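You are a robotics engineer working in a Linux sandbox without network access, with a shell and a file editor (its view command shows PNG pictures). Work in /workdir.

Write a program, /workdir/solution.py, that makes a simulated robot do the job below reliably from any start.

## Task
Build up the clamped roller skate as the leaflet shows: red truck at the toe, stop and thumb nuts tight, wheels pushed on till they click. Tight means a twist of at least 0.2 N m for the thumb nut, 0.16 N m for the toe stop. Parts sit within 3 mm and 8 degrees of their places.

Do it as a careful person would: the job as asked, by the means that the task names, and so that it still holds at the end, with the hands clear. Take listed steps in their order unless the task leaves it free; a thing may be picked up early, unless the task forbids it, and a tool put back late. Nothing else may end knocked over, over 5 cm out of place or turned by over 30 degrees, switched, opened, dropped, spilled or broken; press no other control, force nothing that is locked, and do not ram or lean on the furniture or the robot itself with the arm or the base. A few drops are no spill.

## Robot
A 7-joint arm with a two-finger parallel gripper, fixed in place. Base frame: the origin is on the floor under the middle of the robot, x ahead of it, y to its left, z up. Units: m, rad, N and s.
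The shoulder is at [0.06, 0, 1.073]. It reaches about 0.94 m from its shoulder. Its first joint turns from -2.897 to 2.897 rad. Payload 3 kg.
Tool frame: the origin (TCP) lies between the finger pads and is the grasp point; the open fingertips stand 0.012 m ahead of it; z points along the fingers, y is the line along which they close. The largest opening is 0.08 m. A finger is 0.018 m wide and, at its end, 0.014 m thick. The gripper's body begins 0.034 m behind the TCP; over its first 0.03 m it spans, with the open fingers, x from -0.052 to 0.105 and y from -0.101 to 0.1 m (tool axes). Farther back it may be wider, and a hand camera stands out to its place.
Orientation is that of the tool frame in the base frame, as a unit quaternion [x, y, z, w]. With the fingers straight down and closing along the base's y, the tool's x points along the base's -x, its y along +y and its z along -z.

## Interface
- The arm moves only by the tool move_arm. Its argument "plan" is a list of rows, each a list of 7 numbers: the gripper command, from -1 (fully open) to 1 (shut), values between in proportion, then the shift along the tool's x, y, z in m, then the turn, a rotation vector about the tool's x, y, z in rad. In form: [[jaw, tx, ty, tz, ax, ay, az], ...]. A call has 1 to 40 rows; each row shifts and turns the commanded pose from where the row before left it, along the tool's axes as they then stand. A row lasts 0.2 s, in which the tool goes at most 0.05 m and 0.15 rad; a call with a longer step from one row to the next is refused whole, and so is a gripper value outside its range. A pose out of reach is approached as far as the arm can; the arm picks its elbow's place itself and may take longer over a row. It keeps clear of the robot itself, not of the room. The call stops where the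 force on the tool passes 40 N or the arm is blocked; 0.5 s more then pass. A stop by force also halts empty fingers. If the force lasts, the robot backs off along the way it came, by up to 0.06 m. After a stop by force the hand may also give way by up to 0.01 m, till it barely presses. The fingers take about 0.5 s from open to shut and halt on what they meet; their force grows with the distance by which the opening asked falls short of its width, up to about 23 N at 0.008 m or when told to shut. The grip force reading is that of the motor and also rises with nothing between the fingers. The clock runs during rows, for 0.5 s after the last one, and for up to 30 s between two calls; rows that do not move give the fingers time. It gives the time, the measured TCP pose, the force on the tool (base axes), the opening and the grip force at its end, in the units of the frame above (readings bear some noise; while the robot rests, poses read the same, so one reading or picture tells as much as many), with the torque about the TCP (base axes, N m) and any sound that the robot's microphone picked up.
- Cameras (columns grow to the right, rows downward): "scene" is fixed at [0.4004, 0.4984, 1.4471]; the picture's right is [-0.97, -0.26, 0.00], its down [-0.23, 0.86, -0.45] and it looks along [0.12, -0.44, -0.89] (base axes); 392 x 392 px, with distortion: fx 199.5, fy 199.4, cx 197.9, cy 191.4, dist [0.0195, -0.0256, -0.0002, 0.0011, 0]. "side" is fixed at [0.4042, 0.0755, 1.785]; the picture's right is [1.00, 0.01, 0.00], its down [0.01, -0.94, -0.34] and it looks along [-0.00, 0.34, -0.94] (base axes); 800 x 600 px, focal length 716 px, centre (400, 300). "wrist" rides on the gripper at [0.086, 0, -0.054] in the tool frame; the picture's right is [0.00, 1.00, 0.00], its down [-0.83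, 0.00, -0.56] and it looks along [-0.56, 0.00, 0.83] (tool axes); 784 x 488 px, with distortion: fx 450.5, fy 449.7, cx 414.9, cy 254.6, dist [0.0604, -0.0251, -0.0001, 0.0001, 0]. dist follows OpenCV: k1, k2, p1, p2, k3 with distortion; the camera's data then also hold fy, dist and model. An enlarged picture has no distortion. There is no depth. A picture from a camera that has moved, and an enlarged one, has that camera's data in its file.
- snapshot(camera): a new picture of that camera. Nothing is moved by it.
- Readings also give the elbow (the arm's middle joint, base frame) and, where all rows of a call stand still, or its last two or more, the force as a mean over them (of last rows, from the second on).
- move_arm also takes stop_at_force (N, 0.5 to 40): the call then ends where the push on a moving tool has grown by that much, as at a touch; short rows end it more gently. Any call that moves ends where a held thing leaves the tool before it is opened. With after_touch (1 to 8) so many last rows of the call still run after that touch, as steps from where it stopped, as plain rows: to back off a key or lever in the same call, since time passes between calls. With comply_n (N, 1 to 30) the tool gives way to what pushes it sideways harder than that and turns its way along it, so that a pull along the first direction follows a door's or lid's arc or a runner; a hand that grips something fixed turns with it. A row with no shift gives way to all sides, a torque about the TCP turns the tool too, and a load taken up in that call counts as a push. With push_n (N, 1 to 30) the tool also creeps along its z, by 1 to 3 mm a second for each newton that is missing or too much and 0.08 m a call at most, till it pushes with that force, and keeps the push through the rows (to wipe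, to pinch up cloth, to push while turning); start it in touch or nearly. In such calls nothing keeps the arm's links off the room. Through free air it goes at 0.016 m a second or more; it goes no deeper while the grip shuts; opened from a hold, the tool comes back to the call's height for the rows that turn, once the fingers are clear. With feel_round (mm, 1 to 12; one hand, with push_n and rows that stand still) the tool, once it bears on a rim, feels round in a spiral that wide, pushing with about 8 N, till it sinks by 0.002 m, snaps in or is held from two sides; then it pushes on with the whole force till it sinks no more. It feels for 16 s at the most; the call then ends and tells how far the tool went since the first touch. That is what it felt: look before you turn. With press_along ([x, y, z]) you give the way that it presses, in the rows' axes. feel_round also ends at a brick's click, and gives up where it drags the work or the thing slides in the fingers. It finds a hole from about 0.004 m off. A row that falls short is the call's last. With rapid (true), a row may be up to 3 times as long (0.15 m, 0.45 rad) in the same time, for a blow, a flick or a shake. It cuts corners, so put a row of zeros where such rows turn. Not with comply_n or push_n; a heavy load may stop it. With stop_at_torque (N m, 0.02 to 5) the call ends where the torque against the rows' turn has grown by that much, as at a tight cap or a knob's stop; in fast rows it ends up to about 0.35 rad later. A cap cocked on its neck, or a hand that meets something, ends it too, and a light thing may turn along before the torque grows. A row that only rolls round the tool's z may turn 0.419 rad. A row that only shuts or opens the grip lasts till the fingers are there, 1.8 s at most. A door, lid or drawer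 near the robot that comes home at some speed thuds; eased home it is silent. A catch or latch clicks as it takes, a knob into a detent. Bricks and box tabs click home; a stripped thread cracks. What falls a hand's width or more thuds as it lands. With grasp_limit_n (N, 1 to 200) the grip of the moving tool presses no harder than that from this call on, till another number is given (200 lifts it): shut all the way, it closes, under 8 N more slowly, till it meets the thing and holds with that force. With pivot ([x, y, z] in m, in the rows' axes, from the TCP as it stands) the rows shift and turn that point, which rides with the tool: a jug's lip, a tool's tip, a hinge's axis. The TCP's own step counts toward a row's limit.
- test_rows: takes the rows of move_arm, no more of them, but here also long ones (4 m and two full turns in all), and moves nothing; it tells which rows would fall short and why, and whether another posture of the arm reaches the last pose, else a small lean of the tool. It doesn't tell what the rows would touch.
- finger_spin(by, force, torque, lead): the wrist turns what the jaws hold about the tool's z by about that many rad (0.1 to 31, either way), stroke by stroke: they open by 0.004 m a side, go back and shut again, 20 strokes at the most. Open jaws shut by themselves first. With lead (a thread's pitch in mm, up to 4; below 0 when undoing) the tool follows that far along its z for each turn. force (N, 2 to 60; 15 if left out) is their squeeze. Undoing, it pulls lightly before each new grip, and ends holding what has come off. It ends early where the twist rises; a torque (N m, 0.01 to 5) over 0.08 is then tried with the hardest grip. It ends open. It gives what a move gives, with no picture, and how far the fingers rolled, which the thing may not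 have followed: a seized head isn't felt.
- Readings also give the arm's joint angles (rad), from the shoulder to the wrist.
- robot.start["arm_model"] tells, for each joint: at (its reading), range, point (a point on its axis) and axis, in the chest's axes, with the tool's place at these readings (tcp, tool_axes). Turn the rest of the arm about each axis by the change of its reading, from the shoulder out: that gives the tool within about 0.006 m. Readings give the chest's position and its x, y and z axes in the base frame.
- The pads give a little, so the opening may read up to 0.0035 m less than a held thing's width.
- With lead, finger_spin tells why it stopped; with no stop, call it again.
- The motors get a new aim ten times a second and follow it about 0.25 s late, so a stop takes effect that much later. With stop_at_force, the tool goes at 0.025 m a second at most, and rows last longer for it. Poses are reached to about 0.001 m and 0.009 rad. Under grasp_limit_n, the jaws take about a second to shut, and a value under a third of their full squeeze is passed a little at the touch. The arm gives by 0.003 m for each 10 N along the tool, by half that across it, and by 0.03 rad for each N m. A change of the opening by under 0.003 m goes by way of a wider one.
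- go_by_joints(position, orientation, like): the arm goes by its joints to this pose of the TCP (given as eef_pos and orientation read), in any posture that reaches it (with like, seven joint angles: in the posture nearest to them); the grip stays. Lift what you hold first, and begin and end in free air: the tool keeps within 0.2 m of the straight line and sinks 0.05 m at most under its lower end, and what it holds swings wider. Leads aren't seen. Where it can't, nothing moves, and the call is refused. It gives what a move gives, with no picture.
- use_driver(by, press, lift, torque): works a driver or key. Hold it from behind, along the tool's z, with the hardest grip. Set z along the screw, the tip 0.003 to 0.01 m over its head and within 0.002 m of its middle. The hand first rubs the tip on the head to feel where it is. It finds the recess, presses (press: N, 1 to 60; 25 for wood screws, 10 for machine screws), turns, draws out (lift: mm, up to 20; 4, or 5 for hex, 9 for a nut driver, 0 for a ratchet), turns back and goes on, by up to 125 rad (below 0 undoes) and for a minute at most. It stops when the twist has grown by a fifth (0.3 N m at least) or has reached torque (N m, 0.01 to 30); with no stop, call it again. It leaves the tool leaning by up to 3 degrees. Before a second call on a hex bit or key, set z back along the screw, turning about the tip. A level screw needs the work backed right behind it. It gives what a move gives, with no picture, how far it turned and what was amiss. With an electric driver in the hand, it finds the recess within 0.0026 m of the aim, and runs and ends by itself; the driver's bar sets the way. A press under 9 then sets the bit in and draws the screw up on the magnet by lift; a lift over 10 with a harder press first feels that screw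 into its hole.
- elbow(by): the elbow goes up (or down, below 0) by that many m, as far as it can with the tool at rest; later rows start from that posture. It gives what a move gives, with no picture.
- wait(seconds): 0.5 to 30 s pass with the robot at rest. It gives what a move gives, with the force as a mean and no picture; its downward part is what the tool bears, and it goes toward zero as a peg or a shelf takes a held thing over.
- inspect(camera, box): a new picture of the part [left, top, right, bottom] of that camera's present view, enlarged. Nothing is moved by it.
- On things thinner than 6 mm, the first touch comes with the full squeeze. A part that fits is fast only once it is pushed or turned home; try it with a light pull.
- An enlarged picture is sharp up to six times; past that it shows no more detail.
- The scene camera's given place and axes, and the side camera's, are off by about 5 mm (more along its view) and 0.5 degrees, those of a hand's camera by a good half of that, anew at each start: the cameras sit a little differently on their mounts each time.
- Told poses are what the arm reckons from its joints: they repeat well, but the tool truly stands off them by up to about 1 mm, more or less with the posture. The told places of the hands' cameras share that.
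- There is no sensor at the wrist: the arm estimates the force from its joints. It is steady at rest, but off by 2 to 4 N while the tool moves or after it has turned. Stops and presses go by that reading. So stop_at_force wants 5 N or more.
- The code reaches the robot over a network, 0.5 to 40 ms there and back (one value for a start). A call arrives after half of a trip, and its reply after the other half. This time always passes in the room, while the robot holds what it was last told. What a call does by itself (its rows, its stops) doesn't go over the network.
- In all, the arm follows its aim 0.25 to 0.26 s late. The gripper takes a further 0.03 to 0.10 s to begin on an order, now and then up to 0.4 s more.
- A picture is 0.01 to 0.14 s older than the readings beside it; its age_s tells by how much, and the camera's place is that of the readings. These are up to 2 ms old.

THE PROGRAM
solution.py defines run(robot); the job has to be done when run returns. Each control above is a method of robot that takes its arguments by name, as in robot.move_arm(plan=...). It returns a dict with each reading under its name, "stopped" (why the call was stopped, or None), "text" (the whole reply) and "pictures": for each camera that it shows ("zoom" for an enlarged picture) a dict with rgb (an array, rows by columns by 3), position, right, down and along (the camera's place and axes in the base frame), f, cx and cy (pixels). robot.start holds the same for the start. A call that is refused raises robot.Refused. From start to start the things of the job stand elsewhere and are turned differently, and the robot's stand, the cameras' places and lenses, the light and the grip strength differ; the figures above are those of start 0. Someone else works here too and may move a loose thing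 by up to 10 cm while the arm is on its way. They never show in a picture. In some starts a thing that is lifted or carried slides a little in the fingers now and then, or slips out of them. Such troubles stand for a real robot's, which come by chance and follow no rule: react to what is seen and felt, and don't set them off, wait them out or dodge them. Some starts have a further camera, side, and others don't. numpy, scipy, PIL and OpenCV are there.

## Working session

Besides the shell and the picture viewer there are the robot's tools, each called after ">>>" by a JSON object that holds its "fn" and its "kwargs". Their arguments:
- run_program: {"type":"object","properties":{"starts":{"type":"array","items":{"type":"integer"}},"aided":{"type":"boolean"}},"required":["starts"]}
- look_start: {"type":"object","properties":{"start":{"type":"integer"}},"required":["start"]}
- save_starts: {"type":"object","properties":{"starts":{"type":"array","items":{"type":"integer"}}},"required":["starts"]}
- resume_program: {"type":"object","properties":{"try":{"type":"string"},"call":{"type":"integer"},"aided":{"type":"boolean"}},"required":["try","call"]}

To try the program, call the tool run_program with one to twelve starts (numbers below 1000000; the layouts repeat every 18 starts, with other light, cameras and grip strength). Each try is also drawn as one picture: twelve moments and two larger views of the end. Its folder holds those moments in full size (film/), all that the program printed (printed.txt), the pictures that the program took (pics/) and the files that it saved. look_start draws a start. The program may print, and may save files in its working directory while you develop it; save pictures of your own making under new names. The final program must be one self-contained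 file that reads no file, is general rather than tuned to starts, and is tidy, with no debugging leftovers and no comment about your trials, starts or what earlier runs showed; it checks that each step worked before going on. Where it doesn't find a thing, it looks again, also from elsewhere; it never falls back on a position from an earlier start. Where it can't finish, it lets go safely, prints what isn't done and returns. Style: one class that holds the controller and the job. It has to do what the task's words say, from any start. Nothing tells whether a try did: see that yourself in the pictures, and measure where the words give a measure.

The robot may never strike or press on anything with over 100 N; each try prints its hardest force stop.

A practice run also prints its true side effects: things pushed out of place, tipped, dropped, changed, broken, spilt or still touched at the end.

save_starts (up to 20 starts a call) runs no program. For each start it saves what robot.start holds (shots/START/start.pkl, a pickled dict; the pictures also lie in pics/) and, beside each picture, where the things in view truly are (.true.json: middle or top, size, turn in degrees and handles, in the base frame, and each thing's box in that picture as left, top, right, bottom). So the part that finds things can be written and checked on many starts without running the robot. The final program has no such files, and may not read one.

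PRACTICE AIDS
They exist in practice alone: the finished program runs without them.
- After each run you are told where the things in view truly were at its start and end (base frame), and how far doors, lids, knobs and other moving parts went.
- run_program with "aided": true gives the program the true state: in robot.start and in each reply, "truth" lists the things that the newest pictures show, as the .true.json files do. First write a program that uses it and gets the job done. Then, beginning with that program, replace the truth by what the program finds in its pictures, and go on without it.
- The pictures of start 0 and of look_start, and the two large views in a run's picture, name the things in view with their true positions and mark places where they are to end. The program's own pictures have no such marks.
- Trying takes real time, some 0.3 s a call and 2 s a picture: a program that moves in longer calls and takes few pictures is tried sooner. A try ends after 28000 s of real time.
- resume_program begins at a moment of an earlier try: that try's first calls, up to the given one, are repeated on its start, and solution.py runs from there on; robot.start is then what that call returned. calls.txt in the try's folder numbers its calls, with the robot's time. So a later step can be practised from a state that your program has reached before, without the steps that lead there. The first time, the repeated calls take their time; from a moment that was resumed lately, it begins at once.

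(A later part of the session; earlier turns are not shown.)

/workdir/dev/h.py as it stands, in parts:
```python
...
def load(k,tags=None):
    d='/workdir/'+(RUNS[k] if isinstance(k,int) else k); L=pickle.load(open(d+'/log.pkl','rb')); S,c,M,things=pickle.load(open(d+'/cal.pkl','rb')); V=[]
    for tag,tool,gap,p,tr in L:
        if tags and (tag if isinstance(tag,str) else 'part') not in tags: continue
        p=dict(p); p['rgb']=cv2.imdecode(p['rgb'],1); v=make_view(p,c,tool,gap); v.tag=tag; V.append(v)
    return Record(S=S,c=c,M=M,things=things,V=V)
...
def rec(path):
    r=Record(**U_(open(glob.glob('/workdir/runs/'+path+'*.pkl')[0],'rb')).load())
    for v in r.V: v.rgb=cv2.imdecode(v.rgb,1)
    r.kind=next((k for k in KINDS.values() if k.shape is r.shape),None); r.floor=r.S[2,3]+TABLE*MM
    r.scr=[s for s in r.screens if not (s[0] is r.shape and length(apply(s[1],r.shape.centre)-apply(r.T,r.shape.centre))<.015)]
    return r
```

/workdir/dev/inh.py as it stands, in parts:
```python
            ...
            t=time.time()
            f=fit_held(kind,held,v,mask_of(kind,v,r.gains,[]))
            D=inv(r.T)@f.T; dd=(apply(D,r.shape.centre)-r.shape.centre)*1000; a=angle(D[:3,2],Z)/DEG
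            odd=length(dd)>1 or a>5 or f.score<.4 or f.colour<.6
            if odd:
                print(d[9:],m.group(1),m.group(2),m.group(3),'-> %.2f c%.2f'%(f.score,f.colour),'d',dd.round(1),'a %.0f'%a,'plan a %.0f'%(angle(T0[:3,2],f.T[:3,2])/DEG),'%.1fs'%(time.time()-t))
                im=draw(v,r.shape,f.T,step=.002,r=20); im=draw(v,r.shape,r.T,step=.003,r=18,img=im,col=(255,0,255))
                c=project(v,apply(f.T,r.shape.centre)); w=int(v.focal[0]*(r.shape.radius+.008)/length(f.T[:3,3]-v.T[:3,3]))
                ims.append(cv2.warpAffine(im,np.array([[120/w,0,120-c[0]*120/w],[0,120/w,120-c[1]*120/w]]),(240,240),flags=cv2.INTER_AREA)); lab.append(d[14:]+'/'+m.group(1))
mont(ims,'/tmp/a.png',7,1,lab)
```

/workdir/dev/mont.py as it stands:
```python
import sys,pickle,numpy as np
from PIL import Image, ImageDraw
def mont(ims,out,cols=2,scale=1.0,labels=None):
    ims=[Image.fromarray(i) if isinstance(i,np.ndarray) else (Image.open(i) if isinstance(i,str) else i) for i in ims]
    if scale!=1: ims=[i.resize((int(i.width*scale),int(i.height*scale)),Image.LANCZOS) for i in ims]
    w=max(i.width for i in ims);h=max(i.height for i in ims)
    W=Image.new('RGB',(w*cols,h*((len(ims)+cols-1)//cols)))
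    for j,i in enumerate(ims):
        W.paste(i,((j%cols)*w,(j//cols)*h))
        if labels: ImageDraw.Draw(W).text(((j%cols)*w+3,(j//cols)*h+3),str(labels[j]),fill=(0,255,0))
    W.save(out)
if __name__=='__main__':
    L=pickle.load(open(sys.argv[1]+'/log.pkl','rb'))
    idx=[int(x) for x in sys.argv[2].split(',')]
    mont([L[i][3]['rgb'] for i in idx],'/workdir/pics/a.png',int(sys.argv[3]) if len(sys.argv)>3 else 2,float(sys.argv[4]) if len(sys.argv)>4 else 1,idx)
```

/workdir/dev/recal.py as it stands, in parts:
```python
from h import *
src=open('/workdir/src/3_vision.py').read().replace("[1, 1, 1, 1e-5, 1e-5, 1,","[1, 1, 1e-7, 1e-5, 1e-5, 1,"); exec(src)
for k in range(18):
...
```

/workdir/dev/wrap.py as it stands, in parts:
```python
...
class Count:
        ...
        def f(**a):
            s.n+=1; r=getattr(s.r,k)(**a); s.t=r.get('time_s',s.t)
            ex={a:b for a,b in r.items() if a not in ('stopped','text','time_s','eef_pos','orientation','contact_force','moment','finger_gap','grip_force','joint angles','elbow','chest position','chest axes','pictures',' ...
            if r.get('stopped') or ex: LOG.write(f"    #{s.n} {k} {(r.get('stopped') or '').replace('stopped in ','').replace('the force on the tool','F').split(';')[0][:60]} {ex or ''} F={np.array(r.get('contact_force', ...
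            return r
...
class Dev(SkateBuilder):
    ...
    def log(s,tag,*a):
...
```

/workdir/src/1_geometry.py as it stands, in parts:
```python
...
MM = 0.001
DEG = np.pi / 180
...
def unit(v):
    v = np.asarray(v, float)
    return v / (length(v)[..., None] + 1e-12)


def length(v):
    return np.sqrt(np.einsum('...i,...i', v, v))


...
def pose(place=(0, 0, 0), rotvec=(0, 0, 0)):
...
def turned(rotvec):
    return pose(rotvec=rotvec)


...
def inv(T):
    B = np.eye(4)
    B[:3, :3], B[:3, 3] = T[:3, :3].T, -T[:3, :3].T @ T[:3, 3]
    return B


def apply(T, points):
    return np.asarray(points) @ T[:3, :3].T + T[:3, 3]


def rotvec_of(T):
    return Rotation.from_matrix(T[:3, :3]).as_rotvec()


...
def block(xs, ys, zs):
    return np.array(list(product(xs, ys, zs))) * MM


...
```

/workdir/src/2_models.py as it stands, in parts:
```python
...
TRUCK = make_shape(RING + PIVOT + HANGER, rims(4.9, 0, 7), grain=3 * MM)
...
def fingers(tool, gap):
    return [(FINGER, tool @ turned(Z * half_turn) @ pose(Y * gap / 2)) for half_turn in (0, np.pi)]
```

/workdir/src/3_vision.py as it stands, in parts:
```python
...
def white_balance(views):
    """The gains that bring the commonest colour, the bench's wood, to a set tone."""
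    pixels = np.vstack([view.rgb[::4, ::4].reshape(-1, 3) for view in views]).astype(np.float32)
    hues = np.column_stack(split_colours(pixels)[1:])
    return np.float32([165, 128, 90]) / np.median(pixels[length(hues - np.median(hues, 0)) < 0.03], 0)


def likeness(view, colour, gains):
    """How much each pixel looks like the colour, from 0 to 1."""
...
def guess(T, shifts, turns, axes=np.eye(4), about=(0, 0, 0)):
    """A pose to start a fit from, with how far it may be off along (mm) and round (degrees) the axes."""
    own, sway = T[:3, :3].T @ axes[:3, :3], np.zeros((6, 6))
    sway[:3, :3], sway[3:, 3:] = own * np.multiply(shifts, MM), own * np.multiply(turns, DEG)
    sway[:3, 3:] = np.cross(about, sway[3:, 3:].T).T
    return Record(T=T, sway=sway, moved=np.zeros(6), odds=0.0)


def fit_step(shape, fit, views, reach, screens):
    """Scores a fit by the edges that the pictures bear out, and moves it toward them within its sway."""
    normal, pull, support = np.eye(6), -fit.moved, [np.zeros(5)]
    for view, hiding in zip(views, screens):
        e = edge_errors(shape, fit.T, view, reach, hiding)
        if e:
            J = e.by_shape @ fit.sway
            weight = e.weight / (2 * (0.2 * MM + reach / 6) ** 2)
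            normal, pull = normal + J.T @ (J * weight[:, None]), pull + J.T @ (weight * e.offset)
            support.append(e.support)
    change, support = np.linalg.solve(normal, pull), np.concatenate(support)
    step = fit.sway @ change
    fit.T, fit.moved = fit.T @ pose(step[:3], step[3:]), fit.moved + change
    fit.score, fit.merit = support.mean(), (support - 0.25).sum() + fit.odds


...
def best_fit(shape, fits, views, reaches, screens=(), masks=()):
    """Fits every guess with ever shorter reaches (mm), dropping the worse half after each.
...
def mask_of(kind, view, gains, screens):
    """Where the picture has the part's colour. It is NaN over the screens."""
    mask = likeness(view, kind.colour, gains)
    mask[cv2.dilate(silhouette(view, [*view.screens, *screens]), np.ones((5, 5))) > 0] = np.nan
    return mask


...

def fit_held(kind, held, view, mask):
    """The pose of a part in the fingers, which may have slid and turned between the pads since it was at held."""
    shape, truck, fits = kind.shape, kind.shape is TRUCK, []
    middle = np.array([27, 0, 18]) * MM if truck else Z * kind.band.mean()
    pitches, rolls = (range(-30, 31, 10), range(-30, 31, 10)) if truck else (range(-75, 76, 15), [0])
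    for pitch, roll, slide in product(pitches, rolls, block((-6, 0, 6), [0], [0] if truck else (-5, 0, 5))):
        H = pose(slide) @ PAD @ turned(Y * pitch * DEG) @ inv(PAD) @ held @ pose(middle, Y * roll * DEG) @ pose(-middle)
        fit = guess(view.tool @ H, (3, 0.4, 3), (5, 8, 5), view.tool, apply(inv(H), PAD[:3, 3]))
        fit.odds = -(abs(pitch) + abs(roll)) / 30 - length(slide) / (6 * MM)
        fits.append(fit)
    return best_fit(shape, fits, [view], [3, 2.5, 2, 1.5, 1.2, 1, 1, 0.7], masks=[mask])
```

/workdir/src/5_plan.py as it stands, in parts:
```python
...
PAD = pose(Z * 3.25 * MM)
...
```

View /tmp/a.png

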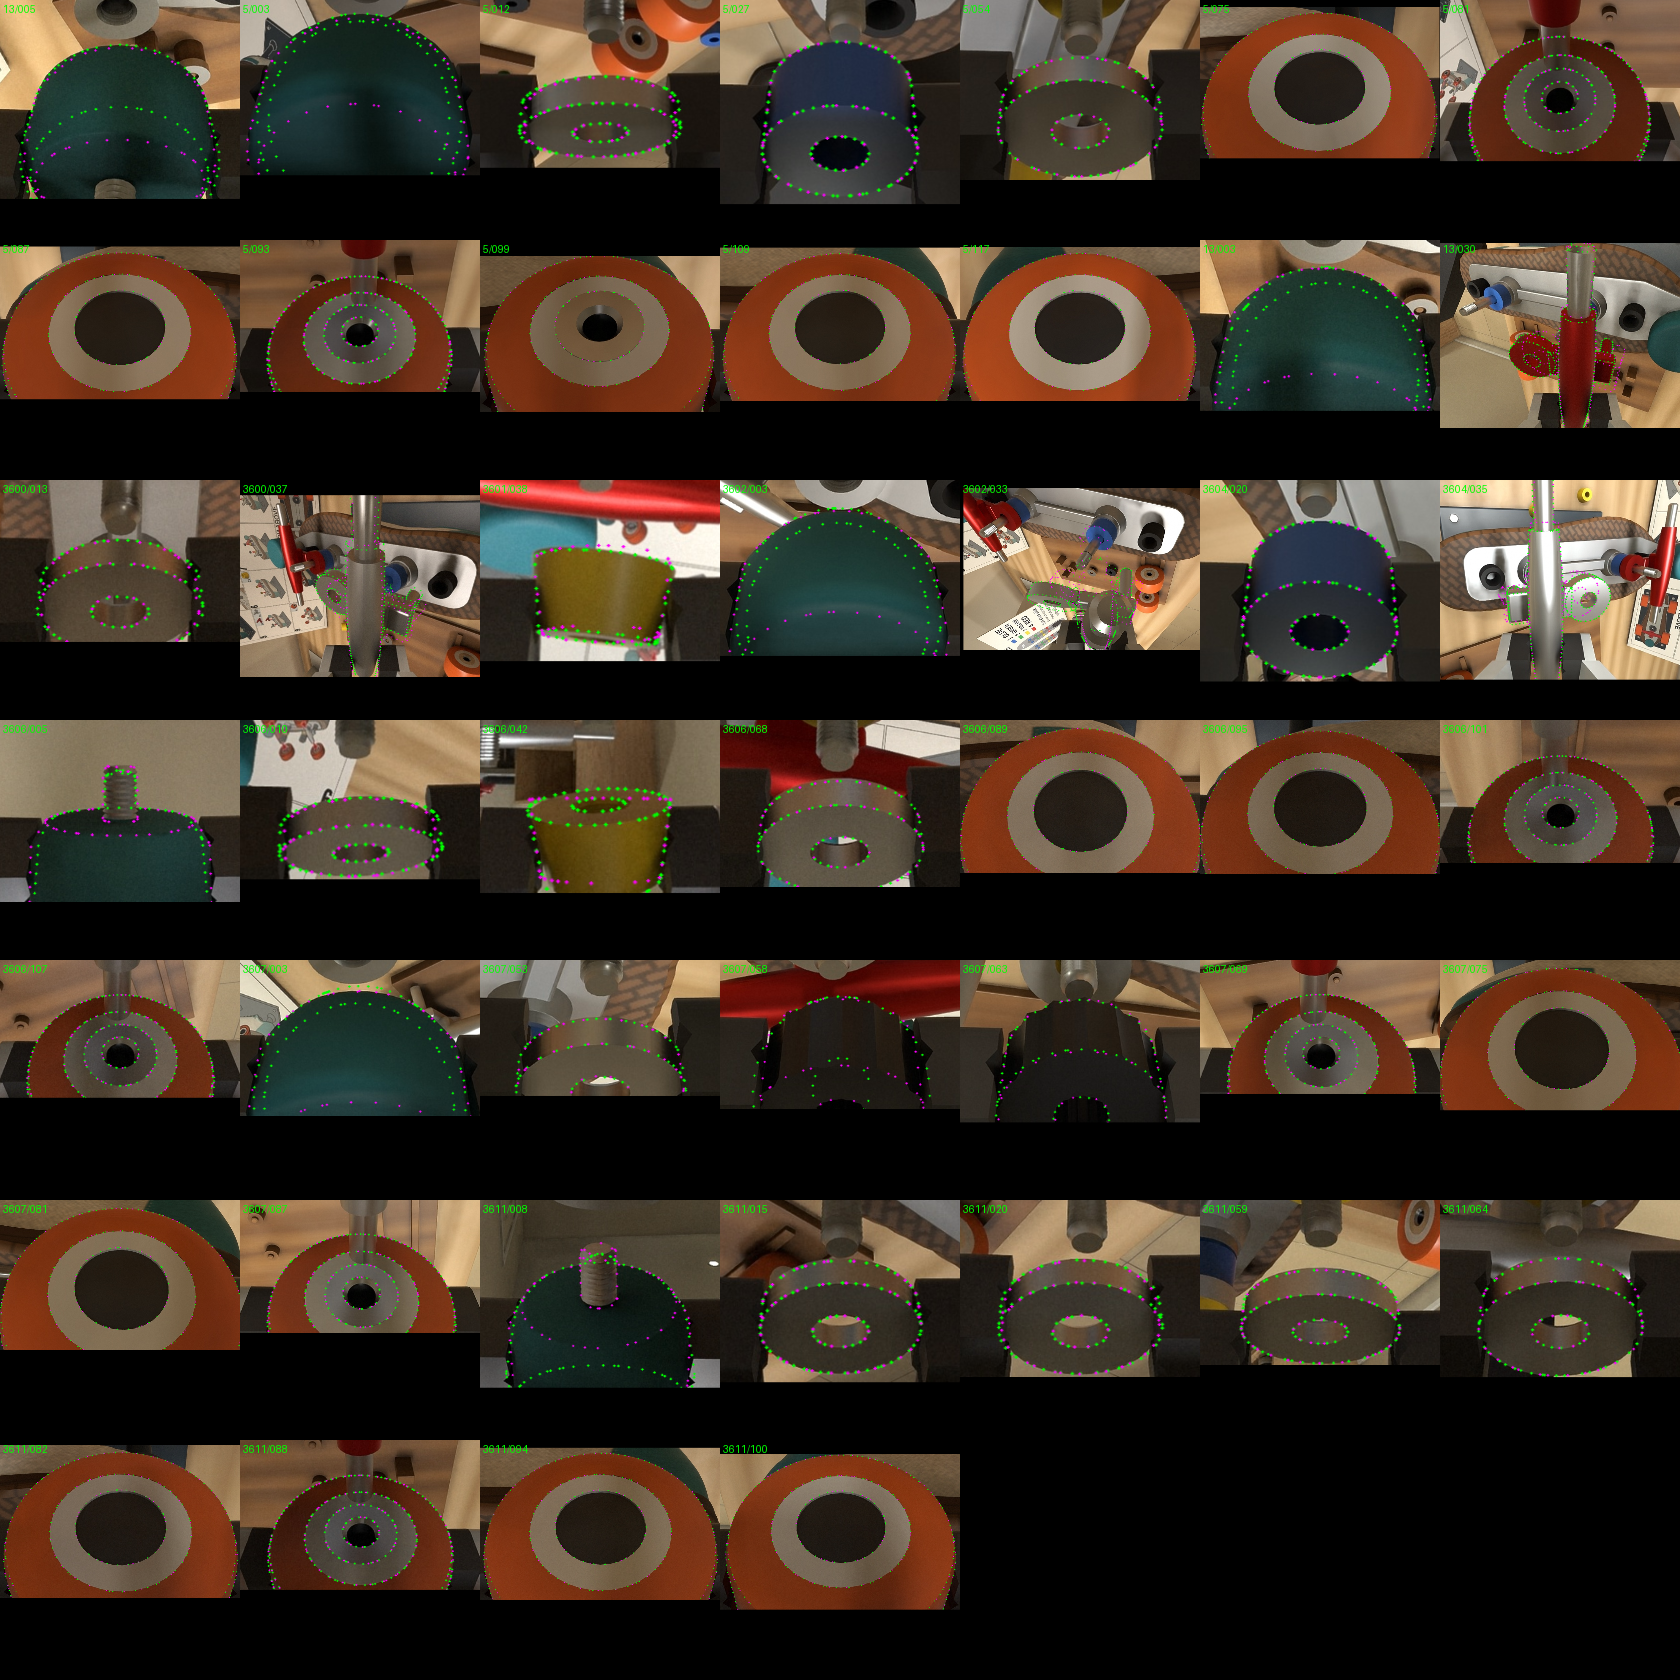

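```bash
cd /workdir; cat > dev/inh2.py <<'E'
import sys; sys.path.insert(0,'dev')
from h import *
import re
for d in sorted(glob.glob('runs/'+sys.argv[1]+'_*')):
    L=open(d+'/log.txt').read().split('\n'); pk=None; out=[]
    for l in L:
        if l.startswith('  pick'): pk=l; first=True
        m=re.match(r'  (\d+) inhand (\w+) s(\S+)',l)
        if m and first:
            first=False
            r=rec(d[5:]+'/'+m.group(1)); v=r.V[0]; T0=r.T@inv(r.D); held=inv(v.tool)@T0; H=inv(v.tool)@r.T
            c=Z*r.kind.band.mean() if r.shape is not TRUCK else apply(inv(held),PAD[:3,3])
            dd=(apply(H,c)-apply(held,c))*1000; rr=rotvec_of(H@inv(held))/DEG
            out.append('%s%.1f,%.1f/%.0f'%(m.group(2)[:2].lower(),dd[0],dd[2],rr[1]))
    print(d[9:],' '.join(out))
E
python3 dev/inh2.py '01[67]'
```

```text
start13 st-0.3,1.0/-2
start5 st-1.3,-1.0/-7 wa0.7,-0.3/0 wa0.4,-0.3/0 ba-0.3,-1.1/0 ba1.2,-0.4/2 tr0.5,-0.8/-2 tr0.4,1.1/1 co0.4,-0.9/0 co0.2,-0.1/-0 wa0.7,-1.1/0 wa1.3,-0.9/0 nu-1.9,-0.3/1 nu-1.1,-0.8/1 wh1.3,-1.2/0 wh-0.5,0.4/0 wh-0.4,-0.6/1 wh-0.1,-0.0/-0 wh-0.7,3.9/0 wh-0.8,0.4/0 wh-0.5,0.4/0
start13 st-1.1,1.1/3 wa0.5,-1.0/-0 wa1.1,-1.1/1 ba-0.3,-0.7/-1 ba0.4,0.0/-0 tr0.0,0.3/-1
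start3600 st-0.3,1.1/-0 wa0.8,-0.9/1 wa1.5,-0.6/0 ba-0.2,-0.0/-0 ba0.4,-0.3/0 tr0.3,-1.1/-0 tr2.9,0.3/-0
start3601 st0.4,0.3/1 wa0.2,-1.0/1 wa-0.1,-0.8/1 ba-1.2,0.3/2 ba-0.4,-0.1/-0 tr0.0,0.4/-0 tr-1.9,-0.2/0 co-3.5,3.1/11 co0.3,0.2/-0 co-1.0,0.4/1 co0.2,0.0/1 co-1.5,1.1/0 co1.1,-0.2/-0 co0.7,1.3/0
start3602 st-0.2,-0.1/-0 wa1.2,-0.4/0 wa0.8,-0.4/0 ba-1.2,1.0/2 ba0.4,-0.8/0 tr-0.3,-1.2/-0 tr-4.8,1.8/-2
start3603 
start3604 st-0.5,0.3/-0 wa0.8,-0.7/0 wa0.5,-0.6/1 ba0.2,-0.4/0 ba-0.3,-0.5/0 tr0.6,-0.2/0 tr2.3,1.7/-3
start3606 st0.2,0.1/-0 wa0.5,-0.7/0 wa1.8,-0.3/0 ba0.3,0.3/0 ba-1.5,2.2/-0 tr-0.1,-1.2/0 tr-0.8,-0.5/0 co3.2,-1.1/0 co0.3,1.4/-3 co-0.7,-0.5/1 wa1.3,-0.1/0 wa0.8,-0.7/1 nu0.5,-0.4/1 nu0.7,-0.4/-1 wh-0.9,0.2/0 wh1.3,-0.4/-0 wh0.5,0.2/0 wh-0.3,-0.7/-0
start3607 st-0.7,0.2/1 wa0.8,-1.3/2 wa0.7,-1.5/2 ba0.6,-0.7/-0 ba0.3,-0.5/1 tr0.7,-0.3/1 tr1.3,-0.7/2 co-0.8,0.3/1 co0.2,-0.0/1 wa0.9,-0.9/1 wa-1.5,-0.6/1 nu0.2,-0.3/1 nu-0.7,-1.0/1 wh-0.0,-0.0/-0 wh0.4,0.1/-0 wh0.7,0.0/-0 wh-0.5,0.6/-0
start3611 st0.8,0.5/-1 st1.6,0.4/0 wa1.2,-0.4/1 wa0.9,-1.0/0 ba-1.3,-0.8/-1 ba0.5,-1.2/0 tr-1.2,-1.9/0 tr1.0,-1.0/0 co-0.4,-0.6/1 co0.4,-1.0/0 wa0.5,-1.1/0 wa0.8,-1.0/1 nu-0.2,-0.2/1 nu-0.7,-0.7/1 wh0.6,-0.3/0 wh0.8,-0.4/0 wh0.4,0.1/0 wh0.6,3.2/0
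```

```bash
cd /workdir; python3 - <<'E'
s=open('/workdir/src/3_vision.py').read()
i=s.index("\n\ndef fit_held")
s=s[:i]+'''

def fit_held(kind, held, view):
    """The pose of a part in the fingers. Since it was at held it may have slid, or turned as the pads shut."""
    shape, truck = kind.shape, kind.shape is TRUCK
    axis, down = np.array([27, 0, 18]) * MM, unit(Z - view.tool[2, :3]) * [1, 0, 1]

    def fit_from(pitches, rolls, slides, shifts, turns):
        fits = []
        for pitch, roll, slide in product(pitches, rolls, slides):
            H = pose(slide) @ PAD @ turned(Y * pitch * DEG) @ inv(PAD) @ held @ pose(axis, Y * roll * DEG) @ pose(-axis)
            fits.append(guess(view.tool @ H, shifts, turns, view.tool, apply(inv(H), PAD[:3, 3])))
        return best_fit(shape, fits, [view], [3, 2.5, 2, 1.5, 1.2, 1, 1, 0.7])

    fit = fit_from([0], [0], np.outer((0, 3, 6, 9), down) * MM, (0.7, 0.4, 2), (2, 5, 2))
    if fit.score < 0.5:
        wide = fit_from(range(-30, 31, 10), range(-24, 25, 8) if truck else [0], block((-4, 0, 4), [0], (0, 5)), (3, 0.5, 3), 6)
        if wide.score > fit.score + 0.1 and wide.merit > fit.merit:
            return wide
    return fit
'''
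s=s.replace("return Record(T=T, sway=sway, moved=np.zeros(6), odds=0.0)","return Record(T=T, sway=sway, moved=np.zeros(6))")
s=s.replace("(support - 0.25).sum() + fit.odds","(support - 0.25).sum()")
open('/workdir/src/3_vision.py','w').write(s)
s=open('/workdir/dev/inh.py').read()
s=s.replace(",mask_of(kind,v,r.gains,[]))","); f.colour=1").replace("c%.2f'%(f.score,f.colour)","'%(f.score)").replace("mont(ims,'/tmp/a.png',7,1,lab)","mont(ims,'/tmp/a.png',4,1,lab)").replace("120","180").replace("240","360").replace("(r.shape.radius+.008)","min(.05,r.shape.radius+.008)").replace("length(dd)>1 ","length(dd)>1.5 ")
open('/workdir/dev/inh.py','w').write(s)
E
python3 dev/inh.py '01[67]'
```

```text
start13 005 STOP 0.34 -> 0.47  d [-0.5  0.1  2.5] a 17 plan a 19 0.3s
start5 003 STOP 0.28 -> 0.37  d [-0.3  0.5 -0.4] a 2 plan a 8 0.3s
start5 064 NUT 0.47 -> 0.44  d [0.7 1.3 1. ] a 1 plan a 2 0.3s
start13 003 STOP 0.45 -> 0.40  d [-0.4 -0.1  1.5] a 7 plan a 4 0.3s
start13 030 TRUCK 0.29 -> 0.57  d [-3.2  1.   2.9] a 13 plan a 13 2.5s
start3600 013 WASHER 0.45 -> 0.38  d [ 1.   0.9 -0.8] a 1 plan a 1 0.2s
start3600 037 TRUCK 0.22 -> 0.53  d [-0.4  4.7  3.7] a 15 plan a 14 2.3s
start3601 038 CONE 0.28 -> 0.46  d [-1.4  6.1  1.5] a 6 plan a 16 0.2s
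start3602 018 BARREL 0.79 -> 0.63  d [1.5 0.1 0.3] a 1 plan a 1 0.1s
start3602 033 TRUCK 0.18 -> 0.44  d [-0.9  8.8  9.7] a 24 plan a 21 2.5s
start3604 035 TRUCK 0.29 -> 0.55  d [-1.5  0.9  4.9] a 13 plan a 11 2.6s
start3606 015 WASHER 0.52 -> 0.45  d [ 1.5  0.  -0.9] a 1 plan a 1 0.2s
start3606 042 CONE 0.33 -> 0.52  d [-1.1  0.3  0.6] a 15 plan a 15 0.2s
start3606 068 WASHER 0.39 -> 0.37  d [ 0.3  1.2 -0.6] a 1 plan a 1 0.2s
start3606 073 WASHER 0.43 -> 0.40  d [ 0.8  0.  -0.5] a 0 plan a 0 0.2s
start3607 053 WASHER 0.39 -> 0.46  d [0.4 1.4 0.9] a 0 plan a 1 0.2s
```

View /tmp/a.png

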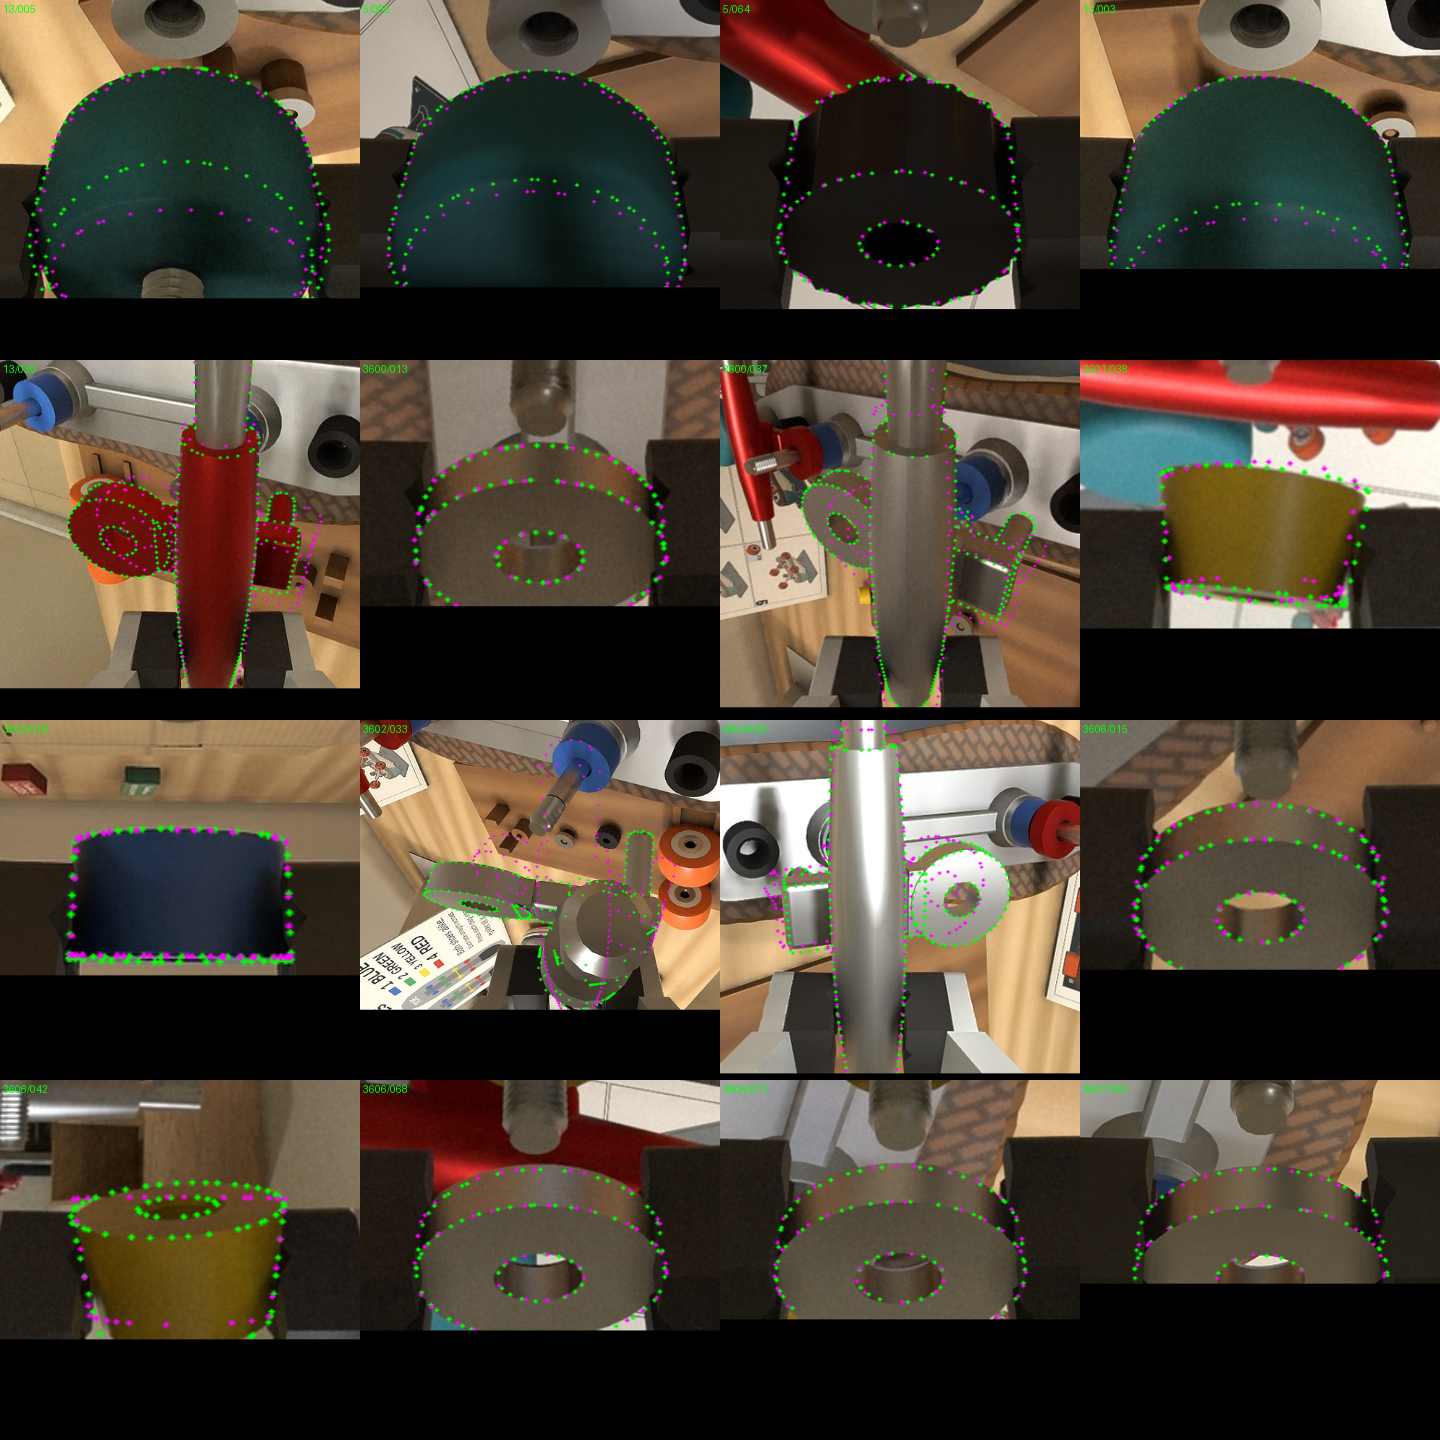

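```bash
cd /workdir; for d in runs/01[3-7]_*; do [ -f $d/log.txt ] && grep -v 'inspect\|snapshot' $d/log.txt | grep -v "^    #[0-9]* [a-z_]*  {" | awk -v d=$(basename $d) '/^  pick/{p=$0; ph="lift"} /^  gap/{ph="after lift"} /inhand/{ph="after inhand"} /^!!.*left the tool/{print d, ph, substr($0,1,40), "|", substr(p,1,48); want=1; next} want&&/^  pick/{print "     next:", substr($0,1,70); want=0}' ; done; grep -h "left the tool" runs/01[67]*/log.txt | grep '^    #' | cut -c1-110
```

```text
016_start5 lift !! #87 stopped in row 12: the held thing |   pick washer at [  25. -140. -109.] t0 c1.0 lea
     next:   pick washer at [  24. -141. -109.] t0 c1.0 lean 15/15 [331, 15, 2, -
017_start13 lift !! #146 stopped in row 7: the held thing |   pick blue cushion at [ -10.  223. -115.] t1 c1
     next:   pick blue cushion at [  -9.  223. -115.] t1 c0.8 lean 0/1 [256, 1, 6
017_start3604 lift !! #118 stopped in row 7: the held thing |   pick washer at [   8.  186. -110.] t0 c0.6 lea
     next:   pick washer at [   9.  186. -109.] t0 c0.6 lean 0/0 [271, 0, 0, 0, 8
017_start3611 lift !! #135 stopped in row 7: the held thing |   pick washer at [  26. -150. -110.] t0 c0.6 lea
     next:   pick washer at [  25. -150. -110.] t0 c0.6 lean 3/3 [256, 3, 4, 0, 7
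017_start3611 after lift !! #420 the held thing left the tool; th |   pick washer at [  26. -205. -109.] t0 c0.1 lea
     next:   pick washer at [ 158.   20. -128.] t0 c3.8 lean 16/16 [118, 16, 10, 
017_start3611 lift !! #448 stopped in row 12: the held thin |   pick washer at [ 158.   20. -128.] t0 c3.8 lea
     next:   pick washer at [ 168.   33. -128.] t0 c2.2 lean 13/13 [64, 13, 9, -3
017_start3611 lift !! #582 stopped in row 8: the held thing |   pick thumb nut at [ -49. -372. -123.] t2 c0.1 
     next:   pick thumb nut at [ -47. -373. -123.] t1 c0.3 lean 1/1 [191, 1, 3, 1
    #87 move_arm stopped=stopped in row 12: the held thing left the tool; the commanded pose is now the measur
    #146 move_arm row 7: the held thing left the tool {"joints allow a turn about the tool's z of": [2.967, -4
    #118 move_arm row 7: the held thing left the tool {"joints allow a turn about the tool's z of": [5.76, -1.
    #135 move_arm row 7: the held thing left the tool {"joints allow a turn about the tool's z of": [3.665, -3
    #420 go_by_joints the held thing left the tool {'heard': 'thud'} F=[-1.2 -3.8  3.6]
    #448 move_arm row 12: the held thing left the tool {"joints allow a turn about the tool's z of": [5.236, -
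    #582 move_arm row 8: the held thing left the tool {"joints allow a turn about the tool's z of": [1.396, -5
```

```bash
cd /workdir; cat dev/ptest.py | head -40; cat dev/p16.py; ls shots/16/pics; python3 - <<'E'
import json
for f in ('scene','wrist','side'):
    try: t=json.load(open(f'/workdir/shots/16/pics/000_{f}.true.json'))
    except Exception as e: continue
    for x in t['things']: print(f,x['name'],x['centre'],x.get('size'),x.get('yaw'),x.get('tilt'))
    break
E
```

```text
from surv import *
arm=get_arm()
def scene(k):
    D=load(k,['none']); S=D.S; L,R,F=FU[k]
    fixed=[(BOOT,S),(SKATE,S),(BASE,S),(BOARD,L),(BOARD,R),(STOP_HOLDER,R),(LEAFLET,F)]
    parts=[Record(kind=KINDS[n],T=T) for n,T in pickle.load(open(f'/workdir/dev/surv{k}.pkl','rb'))]
    return D,S,fixed,parts
def desc(pl): return f'c{pl.cost:.1f}({pl.put.cost:.1f}) lean {angle(pl.T[:3,2],-Z)/DEG:.0f}/{angle(pl.put.T[:3,2],-Z)/DEG:.0f} {pl.values.round().astype(int).tolist()} gap{pl.gaps[:2].min()*1000:.1f}/{pl.gaps[2:8].min()*1000:.1f}/{pl.gaps[8:].min()*1000:.1f} n{len(pl.route)} drop{pl.put.drop*1000:.0f}'
for k in eval(sys.argv[1]):
    D,S,fixed,parts=scene(k); floor=S[2,3]+TABLE*MM; done=[]
    pins=[S@pose(X*e*KINGPIN*MM,Z*np.pi*(e<0)) for e in (1,-1)]
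    steps=[('toe stop',make_seat(S@pose(np.array([BOSS,0,BOSS_TOP-3])*MM),3*MM,1))]
    for n,h,drop in (('washer',10.3,35),('blue cushion',14.3,30),('truck',26.3,0),('yellow cushion',33.3,12),('washer',45.3,5),('thumb nut',57.8,0)):
        for i,p in enumerate(pins): steps.append((('red truck','silver truck')[i] if n=='truck' else n,make_seat(p@pose(Z*h*MM),(PIN_TOP-h)*MM,1,drop=drop*MM,free=n!='truck')))
    for p in pins:
        for s in (1,-1): steps.append(('wheel',make_seat(p@frame(np.array([27,40*s,44.3])*MM,Y*s),21*MM,1)))
    out=f'{k}:'; t0=time.time(); H=hand_down(S[:3,3],np.arctan2(S[1,0],S[0,0])); places=[apply(B,np.array([-42,y,0])*MM) for B in FU[k][:2] for y in (-40,0,40)]
    for n,seat in steps:
        res=[]
        for part in [p for p in parts if p.kind.name==n]:
            if n in ('washer','blue cushion') and part.T[2,2]<0: part.T=part.T@pose(Z*part.kind.band.sum(),Y*np.pi)
            others=[(p.kind.shape,p.T) for p in parts if p is not part]
            room=make_room(fixed+done+others,floor,S[2,3]+TRAVEL,[middle_of(part),seat.poses[0][:3,3]]); t=time.time()
            res.append((part,plan_move(arm,room,part,seat,H,[],14),time.time()-t))
            if res[-1][1]: break
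        part,pl,t=res[-1]; parts=[p for p in parts if p is not part]
        ps=(apply(inv(S),middle_of(part))*1000).round().astype(int).tolist()
        if not pl or pl.cost>4 or t>4 or len(sys.argv)>2: out+=f'\n   {n} at {ps} tilt {angle(part.T[:3,2],Z)/DEG:.0f} {desc(pl) if pl else "NONE"} {t:.1f}s'
        if not pl or pl.cost>4:
            for tag,dn in (('now',done),('early',[])):
                room=make_room(fixed+dn+others,floor,S[2,3]+TRAVEL,[middle_of(part),*places]); t=time.time()
                pk=next(filter(None,(plan_move(arm,room,part,s,H,[],pl.cost-1 if pl else 14) for s in resting_seats(part,places))),None)
                if pk or not pl: out+=f'\n        park {tag} {desc(pk) if pk else "NONE"} {time.time()-t:.1f}s'
        done.append((part.kind.shape,seat.poses[0]@pose(-Z*.008*(n in('thumb nut','toe stop')))))
    print(out,f'[{time.time()-t0:.0f}s]',flush=True)
from pdiag import *
k=16; D,S,fixed,parts=scene(k); floor=S[2,3]+TABLE*MM
part=min([p for p in parts if p.kind.name.startswith('yel')],key=lambda p:length(apply(inv(S),middle_of(p))[:2]*1000-(166,-28)))
room=make_room(fixed+[(p.kind.shape,p.T) for p in parts if p is not part],floor,S[2,3]+TRAVEL,[middle_of(part)])
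print('robot dir',unit(apply(inv(S),arm.shoulder)-apply(inv(S),middle_of(part))),length(arm.shoulder-middle_of(part)))
dice=np.random.default_rng(int(sys.argv[1])); R=[]
def ev(v,maxroll):
    spin,pitch,lift,side,slide,roll=v
    g=grip_across(part.kind,spin,pitch,lift,side); T=part.T@inv(g.held)@pose(Y*slide*MM,X*roll*DEG)
    gap=min(.08,g.width+2*(4+abs(slide))*MM); gaps=arm_gaps(arm,room,T,hand_between(g.width,gap))
    return -(gaps-NEEDED).min()*1000+max(0,g.cost-2)+max(0,abs(slide)-24)+max(0,abs(roll)-maxroll)+.1*stretch_cost(arm,T),gaps,T
for maxroll in (0,10):
  R=[]
  for trial in range(30):
    v=np.array([dice.uniform(0,360),dice.uniform(-50,50),6,0,dice.uniform(-24,24),0]); c,g,T=ev(v,maxroll)
    for i in range(400):
        w=v+dice.normal(0,1,6)*[15,10,2,2,8,3*(maxroll>0)]*(dice.random(6)<.5)*.993**i; cc,gg,TT=ev(w,maxroll)
        if cc<c: v,c,g,T=w,cc,gg,TT
    R.append((c,v,g,T))
  for c,v,g,T in sorted(R,key=lambda r:r[0])[:5]: print(maxroll,round(c,1),v.round(),(g*1000).round(0),'x',(inv(S)@T)[:3,0].round(2),'z',(inv(S)@T)[:3,2].round(2),round(stretch_cost(arm,T),1))
000_scene.json
000_scene.png
000_scene.true.json
000_side.json
000_side.png
000_side.true.json
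000_wrist.json
000_wrist.png
000_wrist.true.json
scene cushion washer [0.577, 0.396, 0.76] [0.026, 0.024, 0.004] -45.0 0
scene blue barrel cushion [0.688, 0.49, 0.752] [0.024, 0.023, 0.012] -173.0 34
scene silver skate truck [0.592, 0.489, 0.771] [0.08, 0.058, 0.046] -45.0 0
scene yellow cone cushion [0.283, 0.435, 0.746] [0.024, 0.023, 0.012] 107.0 0
scene cushion washer [0.538, 0.435, 0.76] [0.026, 0.024, 0.004] -45.0 0
scene cushion washer [0.765, 0.176, 0.76] [0.026, 0.024, 0.004] -45.0 0
scene blue barrel cushion [0.599, 0.321, 0.746] [0.024, 0.023, 0.012] -174.0 0
scene red skate truck [0.858, 0.19, 0.771] [0.08, 0.058, 0.046] -45.0 0
scene yellow cone cushion [0.802, 0.37, 0.746] [0.024, 0.023, 0.012] -75.0 0
scene cushion washer [0.803, 0.137, 0.76] [0.026, 0.024, 0.004] -45.0 0
scene thumb nut [0.525, 0.599, 0.748] [0.027, 0.026, 0.016] 179.0 0
scene skate wheel [0.406, 0.36, 0.776] [0.056, 0.055, 0.03] 45.0 90
scene skate wheel [0.463, 0.303, 0.776] [0.056, 0.055, 0.03] 45.0 90
scene thumb nut [0.821, -0.026, 0.748] [0.027, 0.026, 0.016] -84.0 0
scene skate wheel [0.671, 0.063, 0.776] [0.056, 0.055, 0.03] 45.0 90
scene skate wheel [0.727, 0.006, 0.776] [0.056, 0.055, 0.03] 45.0 90
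```

>>> {"fn": "look_start", "kwargs": {"start": 16}}

```text
time_s: 0.0
eef_pos: [0.47, 0.1971, 1.1172]
orientation: [0.002, 1.0, 0.001, -0.001]
contact_force: [0.0, 0.0, 0.0]
moment: [0.0, 0.0, 0.0]
finger_gap: 0.0802
grip_force: 0.0
joint angles: [0.445, -0.312, 0.002, 2.286, 0.003, 1.168, 0.449]
elbow: [0.0429, -0.008, 1.399]
chest position: [0.0, 0.0001, 1.073]
chest axes: [[1.0, 0.0, 0.0], [0.0, 1.0, 0.0], [0.0, 0.0, 1.0]]
pictures: runs/018_start16/pics/000_scene.png, runs/018_start16/pics/000_wrist.png, runs/018_start16/pics/000_side.png
```

View /workdir/runs/018_start16/pics/000_wrist.png

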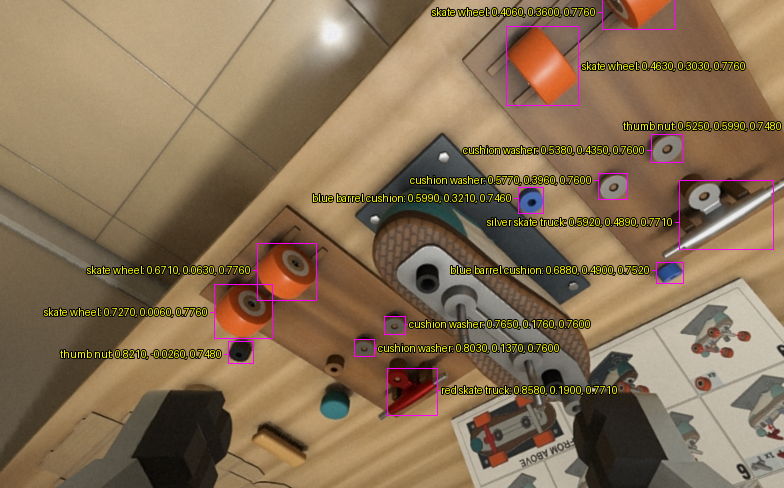

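```bash
cd /workdir/dev; time python3 p16.py 0
```

```text
robot dir [-0.882  0.295  0.368] 0.8909847207715889
0 11.9 [-30. -46.   3. -10.  24.   0.] [ 10.  10.  -9.   3.  10.   8.  -3.  -2.  -8. -10.  -6.   7.] x [-0.08 -0.69  0.72] z [-0.08 -0.71 -0.7 ] 10.0
0 12.0 [-33. -61.   9.  -4.  24.   0.] [  3.  10. -10.  -9.  10.   9.  -7.  -1.  -6. -10.   1.   9.] x [-0.03 -0.49  0.87] z [-0.05 -0.87 -0.49] 9.5
0 12.1 [326. -63.  10.  -5.  24.   0.] [  2.  10. -10. -10.  10.   6.  -8.  -2.  -6. -10.   2.  10.] x [-0.02 -0.46  0.89] z [-0.03 -0.89 -0.46] 4.9
0 12.2 [330. -51.   5.  -7.  24.   0.] [ 10.  10.  -9.  -1.  10.  10.  -4.  -3.  -8. -10.  -3.   8.] x [-0.07 -0.63  0.78] z [-0.08 -0.77 -0.63] 16.6
0 13.4 [154.  36.   3.  10. -24.   0.] [ 10.  10. -10.  -4.   8.   2.  -9.  10.  -5.  10.  -8. -10.] x [ 0.15  0.8  -0.59] z [-0.1  -0.58 -0.81] 20.0
10 9.9 [162.  31.   4.  10. -22.  -6.] [10. 10. -7. -7.  6. -2. -1. 10. -3. 10. -9. -8.] x [ 0.27  0.81 -0.51] z [-0.06 -0.52 -0.85] 8.5
10 10.5 [-11. -31.  10.  -0.  22.  10.] [ 9. 10. -9. 10.  1. -8. -2. -9. -8. -9.  4. 10.] x [-0.36 -0.78  0.51] z [-0.05 -0.53 -0.85] 3.3
10 11.7 [344. -36.   9.  -0.  24.   7.] [ 10.  10.  -9.  10.   4.  -5.  -3.  -9.  -8. -10.   2.  10.] x [-0.29 -0.76  0.58] z [-0.09 -0.58 -0.81] 9.5
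10 11.8 [167.  36.   4.  -1. -22. -10.] [ 10.  10.  -9. -10.   3.  -2. -10.  10.  -2.  10. -11. -10.] x [ 0.32  0.75 -0.58] z [-0.06 -0.59 -0.8 ] 6.1
10 13.6 [168.  36.   4.  -6. -24. -10.] [ 10.  10. -11. -11.   1.  -4. -12.   8.  -3.  10. -12. -10.] x [ 0.33  0.74 -0.59] z [-0.07 -0.6  -0.8 ] 5.8
real	0m30.318s
user	0m30.216s
sys	0m0.084s
```

```bash
cd /workdir; cat dev/surv.py | head -30; python3 - <<'E'
import sys; sys.path.insert(0,'dev')
from h import *
ims=[]
for k in (16,3,8):
    D=load(k); V=[v for v in D.V if v.tag!='part']; 
    if k==16: print([v.tag for v in V])
    g=white_balance(V); v=[v for v in V if v.tag==V[-1].tag][3] if len([v for v in V if v.tag==V[-1].tag])>3 else V[-1]
    ims+=[v.rgb]+[np.repeat((likeness(v,c,g)*255).astype(np.uint8)[...,None],3,2) for c in ('metal','black')]
mont(ims,'/tmp/a.png',3,.6)
E
```

```text
from h import *
FU=pickle.load(open('/workdir/dev/furn.pkl','rb')); G=pickle.load(open('/workdir/dev/truth.pkl','rb'))
NAME={'washer':'washer','blue':'blue cushion','yellow':'yellow cushion','nut':'thumb nut','red':'red truck','silver':'silver truck','wheel':'wheel'}
def masks_for(kind,views,gains,screens,S): return [mask_of(kind,v,gains,screens+[(BASE,S)]*(kind.colour in('black','metal'))) for v in views]
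def survey(V,S,fixed,boards):
    gains=white_balance(V); found=[]; floor=S[2,3]+TABLE*MM
    for kind in KINDS.values():
        scr=fixed+[(p.kind.shape,p.T) for p in found]
        masks=masks_for(kind,V,gains,scr,S); sh=kind.shape; size=min(sh.radius,32*MM)
        spots=spots_of(V,masks,S@pose(Z*(TABLE*MM+.8*size)),size)
        found+=find_parts(kind,kind.count,V,masks,scr,floor,homes_of(sh,boards),spots[:kind.count+4])
    return found
def err(f,k):
    sh=f.kind.shape; best=None
    for kd,T,sc,t in G[k]:
        if NAME[kd]!=f.kind.name: continue
        d=length(apply(T,sh.centre)-apply(f.T,sh.centre))*1000
        a=length(rotvec_of(inv(T)@f.T)) if sh is TRUCK else angle(T[:3,2],f.T[:3,2])
        if sh is WASHER or sh is BARREL or sh is WHEEL: a=min(a,np.pi-a)
        if best is None or d<best[0]: best=(d,a/DEG)
    return best or (-1,-1)
if __name__=='__main__':
  for k in eval(sys.argv[1]):
    D=load(k,['survey']); t=time.time()
    fixed=[(BOOT,D.S),(SKATE,D.S),(LEAFLET,FU[k][2])]
    R=survey(D.V,D.S,fixed,FU[k][:2]); s=f'{k} {time.time()-t:.0f}s n={len(R)}'
    for f in R:
        d,a=err(f,k)
        if d>4 or a>15 or f.score<.35: s+=f" | {f.kind.name[:6]} s{f.score:.2f} e{d:.0f}/{a:.0f}"
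        if d<0: s+=f" (stop {angle(f.T[:3,2],Z)/DEG:.0f} z{(f.T[2,3]-.74)*1000:.0f})"
['sweep', 'survey', 'skate', 'pad', 'pad', 'survey', 'survey', 'skate', 'survey', 'survey', 'survey', 'skate', 'survey', ('cushion washer', array([0.577, 0.396, 0.76 ])), ('cushion washer', array([0.577, 0.396, 0.76 ])), ('blue barrel cushion', array([0.688, 0.49 , 0.752])), ('blue barrel cushion', array([0.688, 0.49 , 0.752])), ('silver skate truck', array([0.592, 0.489, 0.771])), ('silver skate truck', array([0.592, 0.489, 0.771])), ('yellow cone cushion', array([0.283, 0.435, 0.746])), ('yellow cone cushion', array([0.283, 0.435, 0.746])), ('blue barrel cushion', array([0.599, 0.321, 0.746])), ('blue barrel cushion', array([0.599, 0.321, 0.746])), ('red skate truck', array([0.858, 0.19 , 0.771])), ('red skate truck', array([0.858, 0.19 , 0.771])), ('yellow cone cushion', array([0.802, 0.37 , 0.746])), ('yellow cone cushion', array([0.802, 0.37 , 0.746])), ('thumb nut', array([0.525, 0.599, 0.748])), ('thumb nut', array([0.525, 0.599, 0.748])), ('skate wheel', array([0.406, 0.36 , 0.776])), ('skate wheel', array([0.406, 0.36 , 0.776])), ('thumb nut', array([ 0.821, -0.026,  0.748])), ('thumb nut', array([ 0.821, -0.026,  0.748]))]Traceback (most recent call last):
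  File "<stdin>", line 7, in <module>
ValueError: The truth value of an array with more than one element is ambiguous. Use a.any() or a.all()
```

```bash
cd /workdir; python3 - <<'E'
import sys; sys.path.insert(0,'dev')
from h import *
ims=[]
for k,j in ((16,3),(3,5),(8,5),(11,3)):
    V=load(k,['survey']).V; g=white_balance(V); v=V[j]
    ims+=[v.rgb]+[np.repeat((likeness(v,c,g)*255).astype(np.uint8)[...,None],3,2) for c in ('metal','black')]
mont(ims,'/tmp/a.png',3,.55)
E
```

```text
(no output)
```

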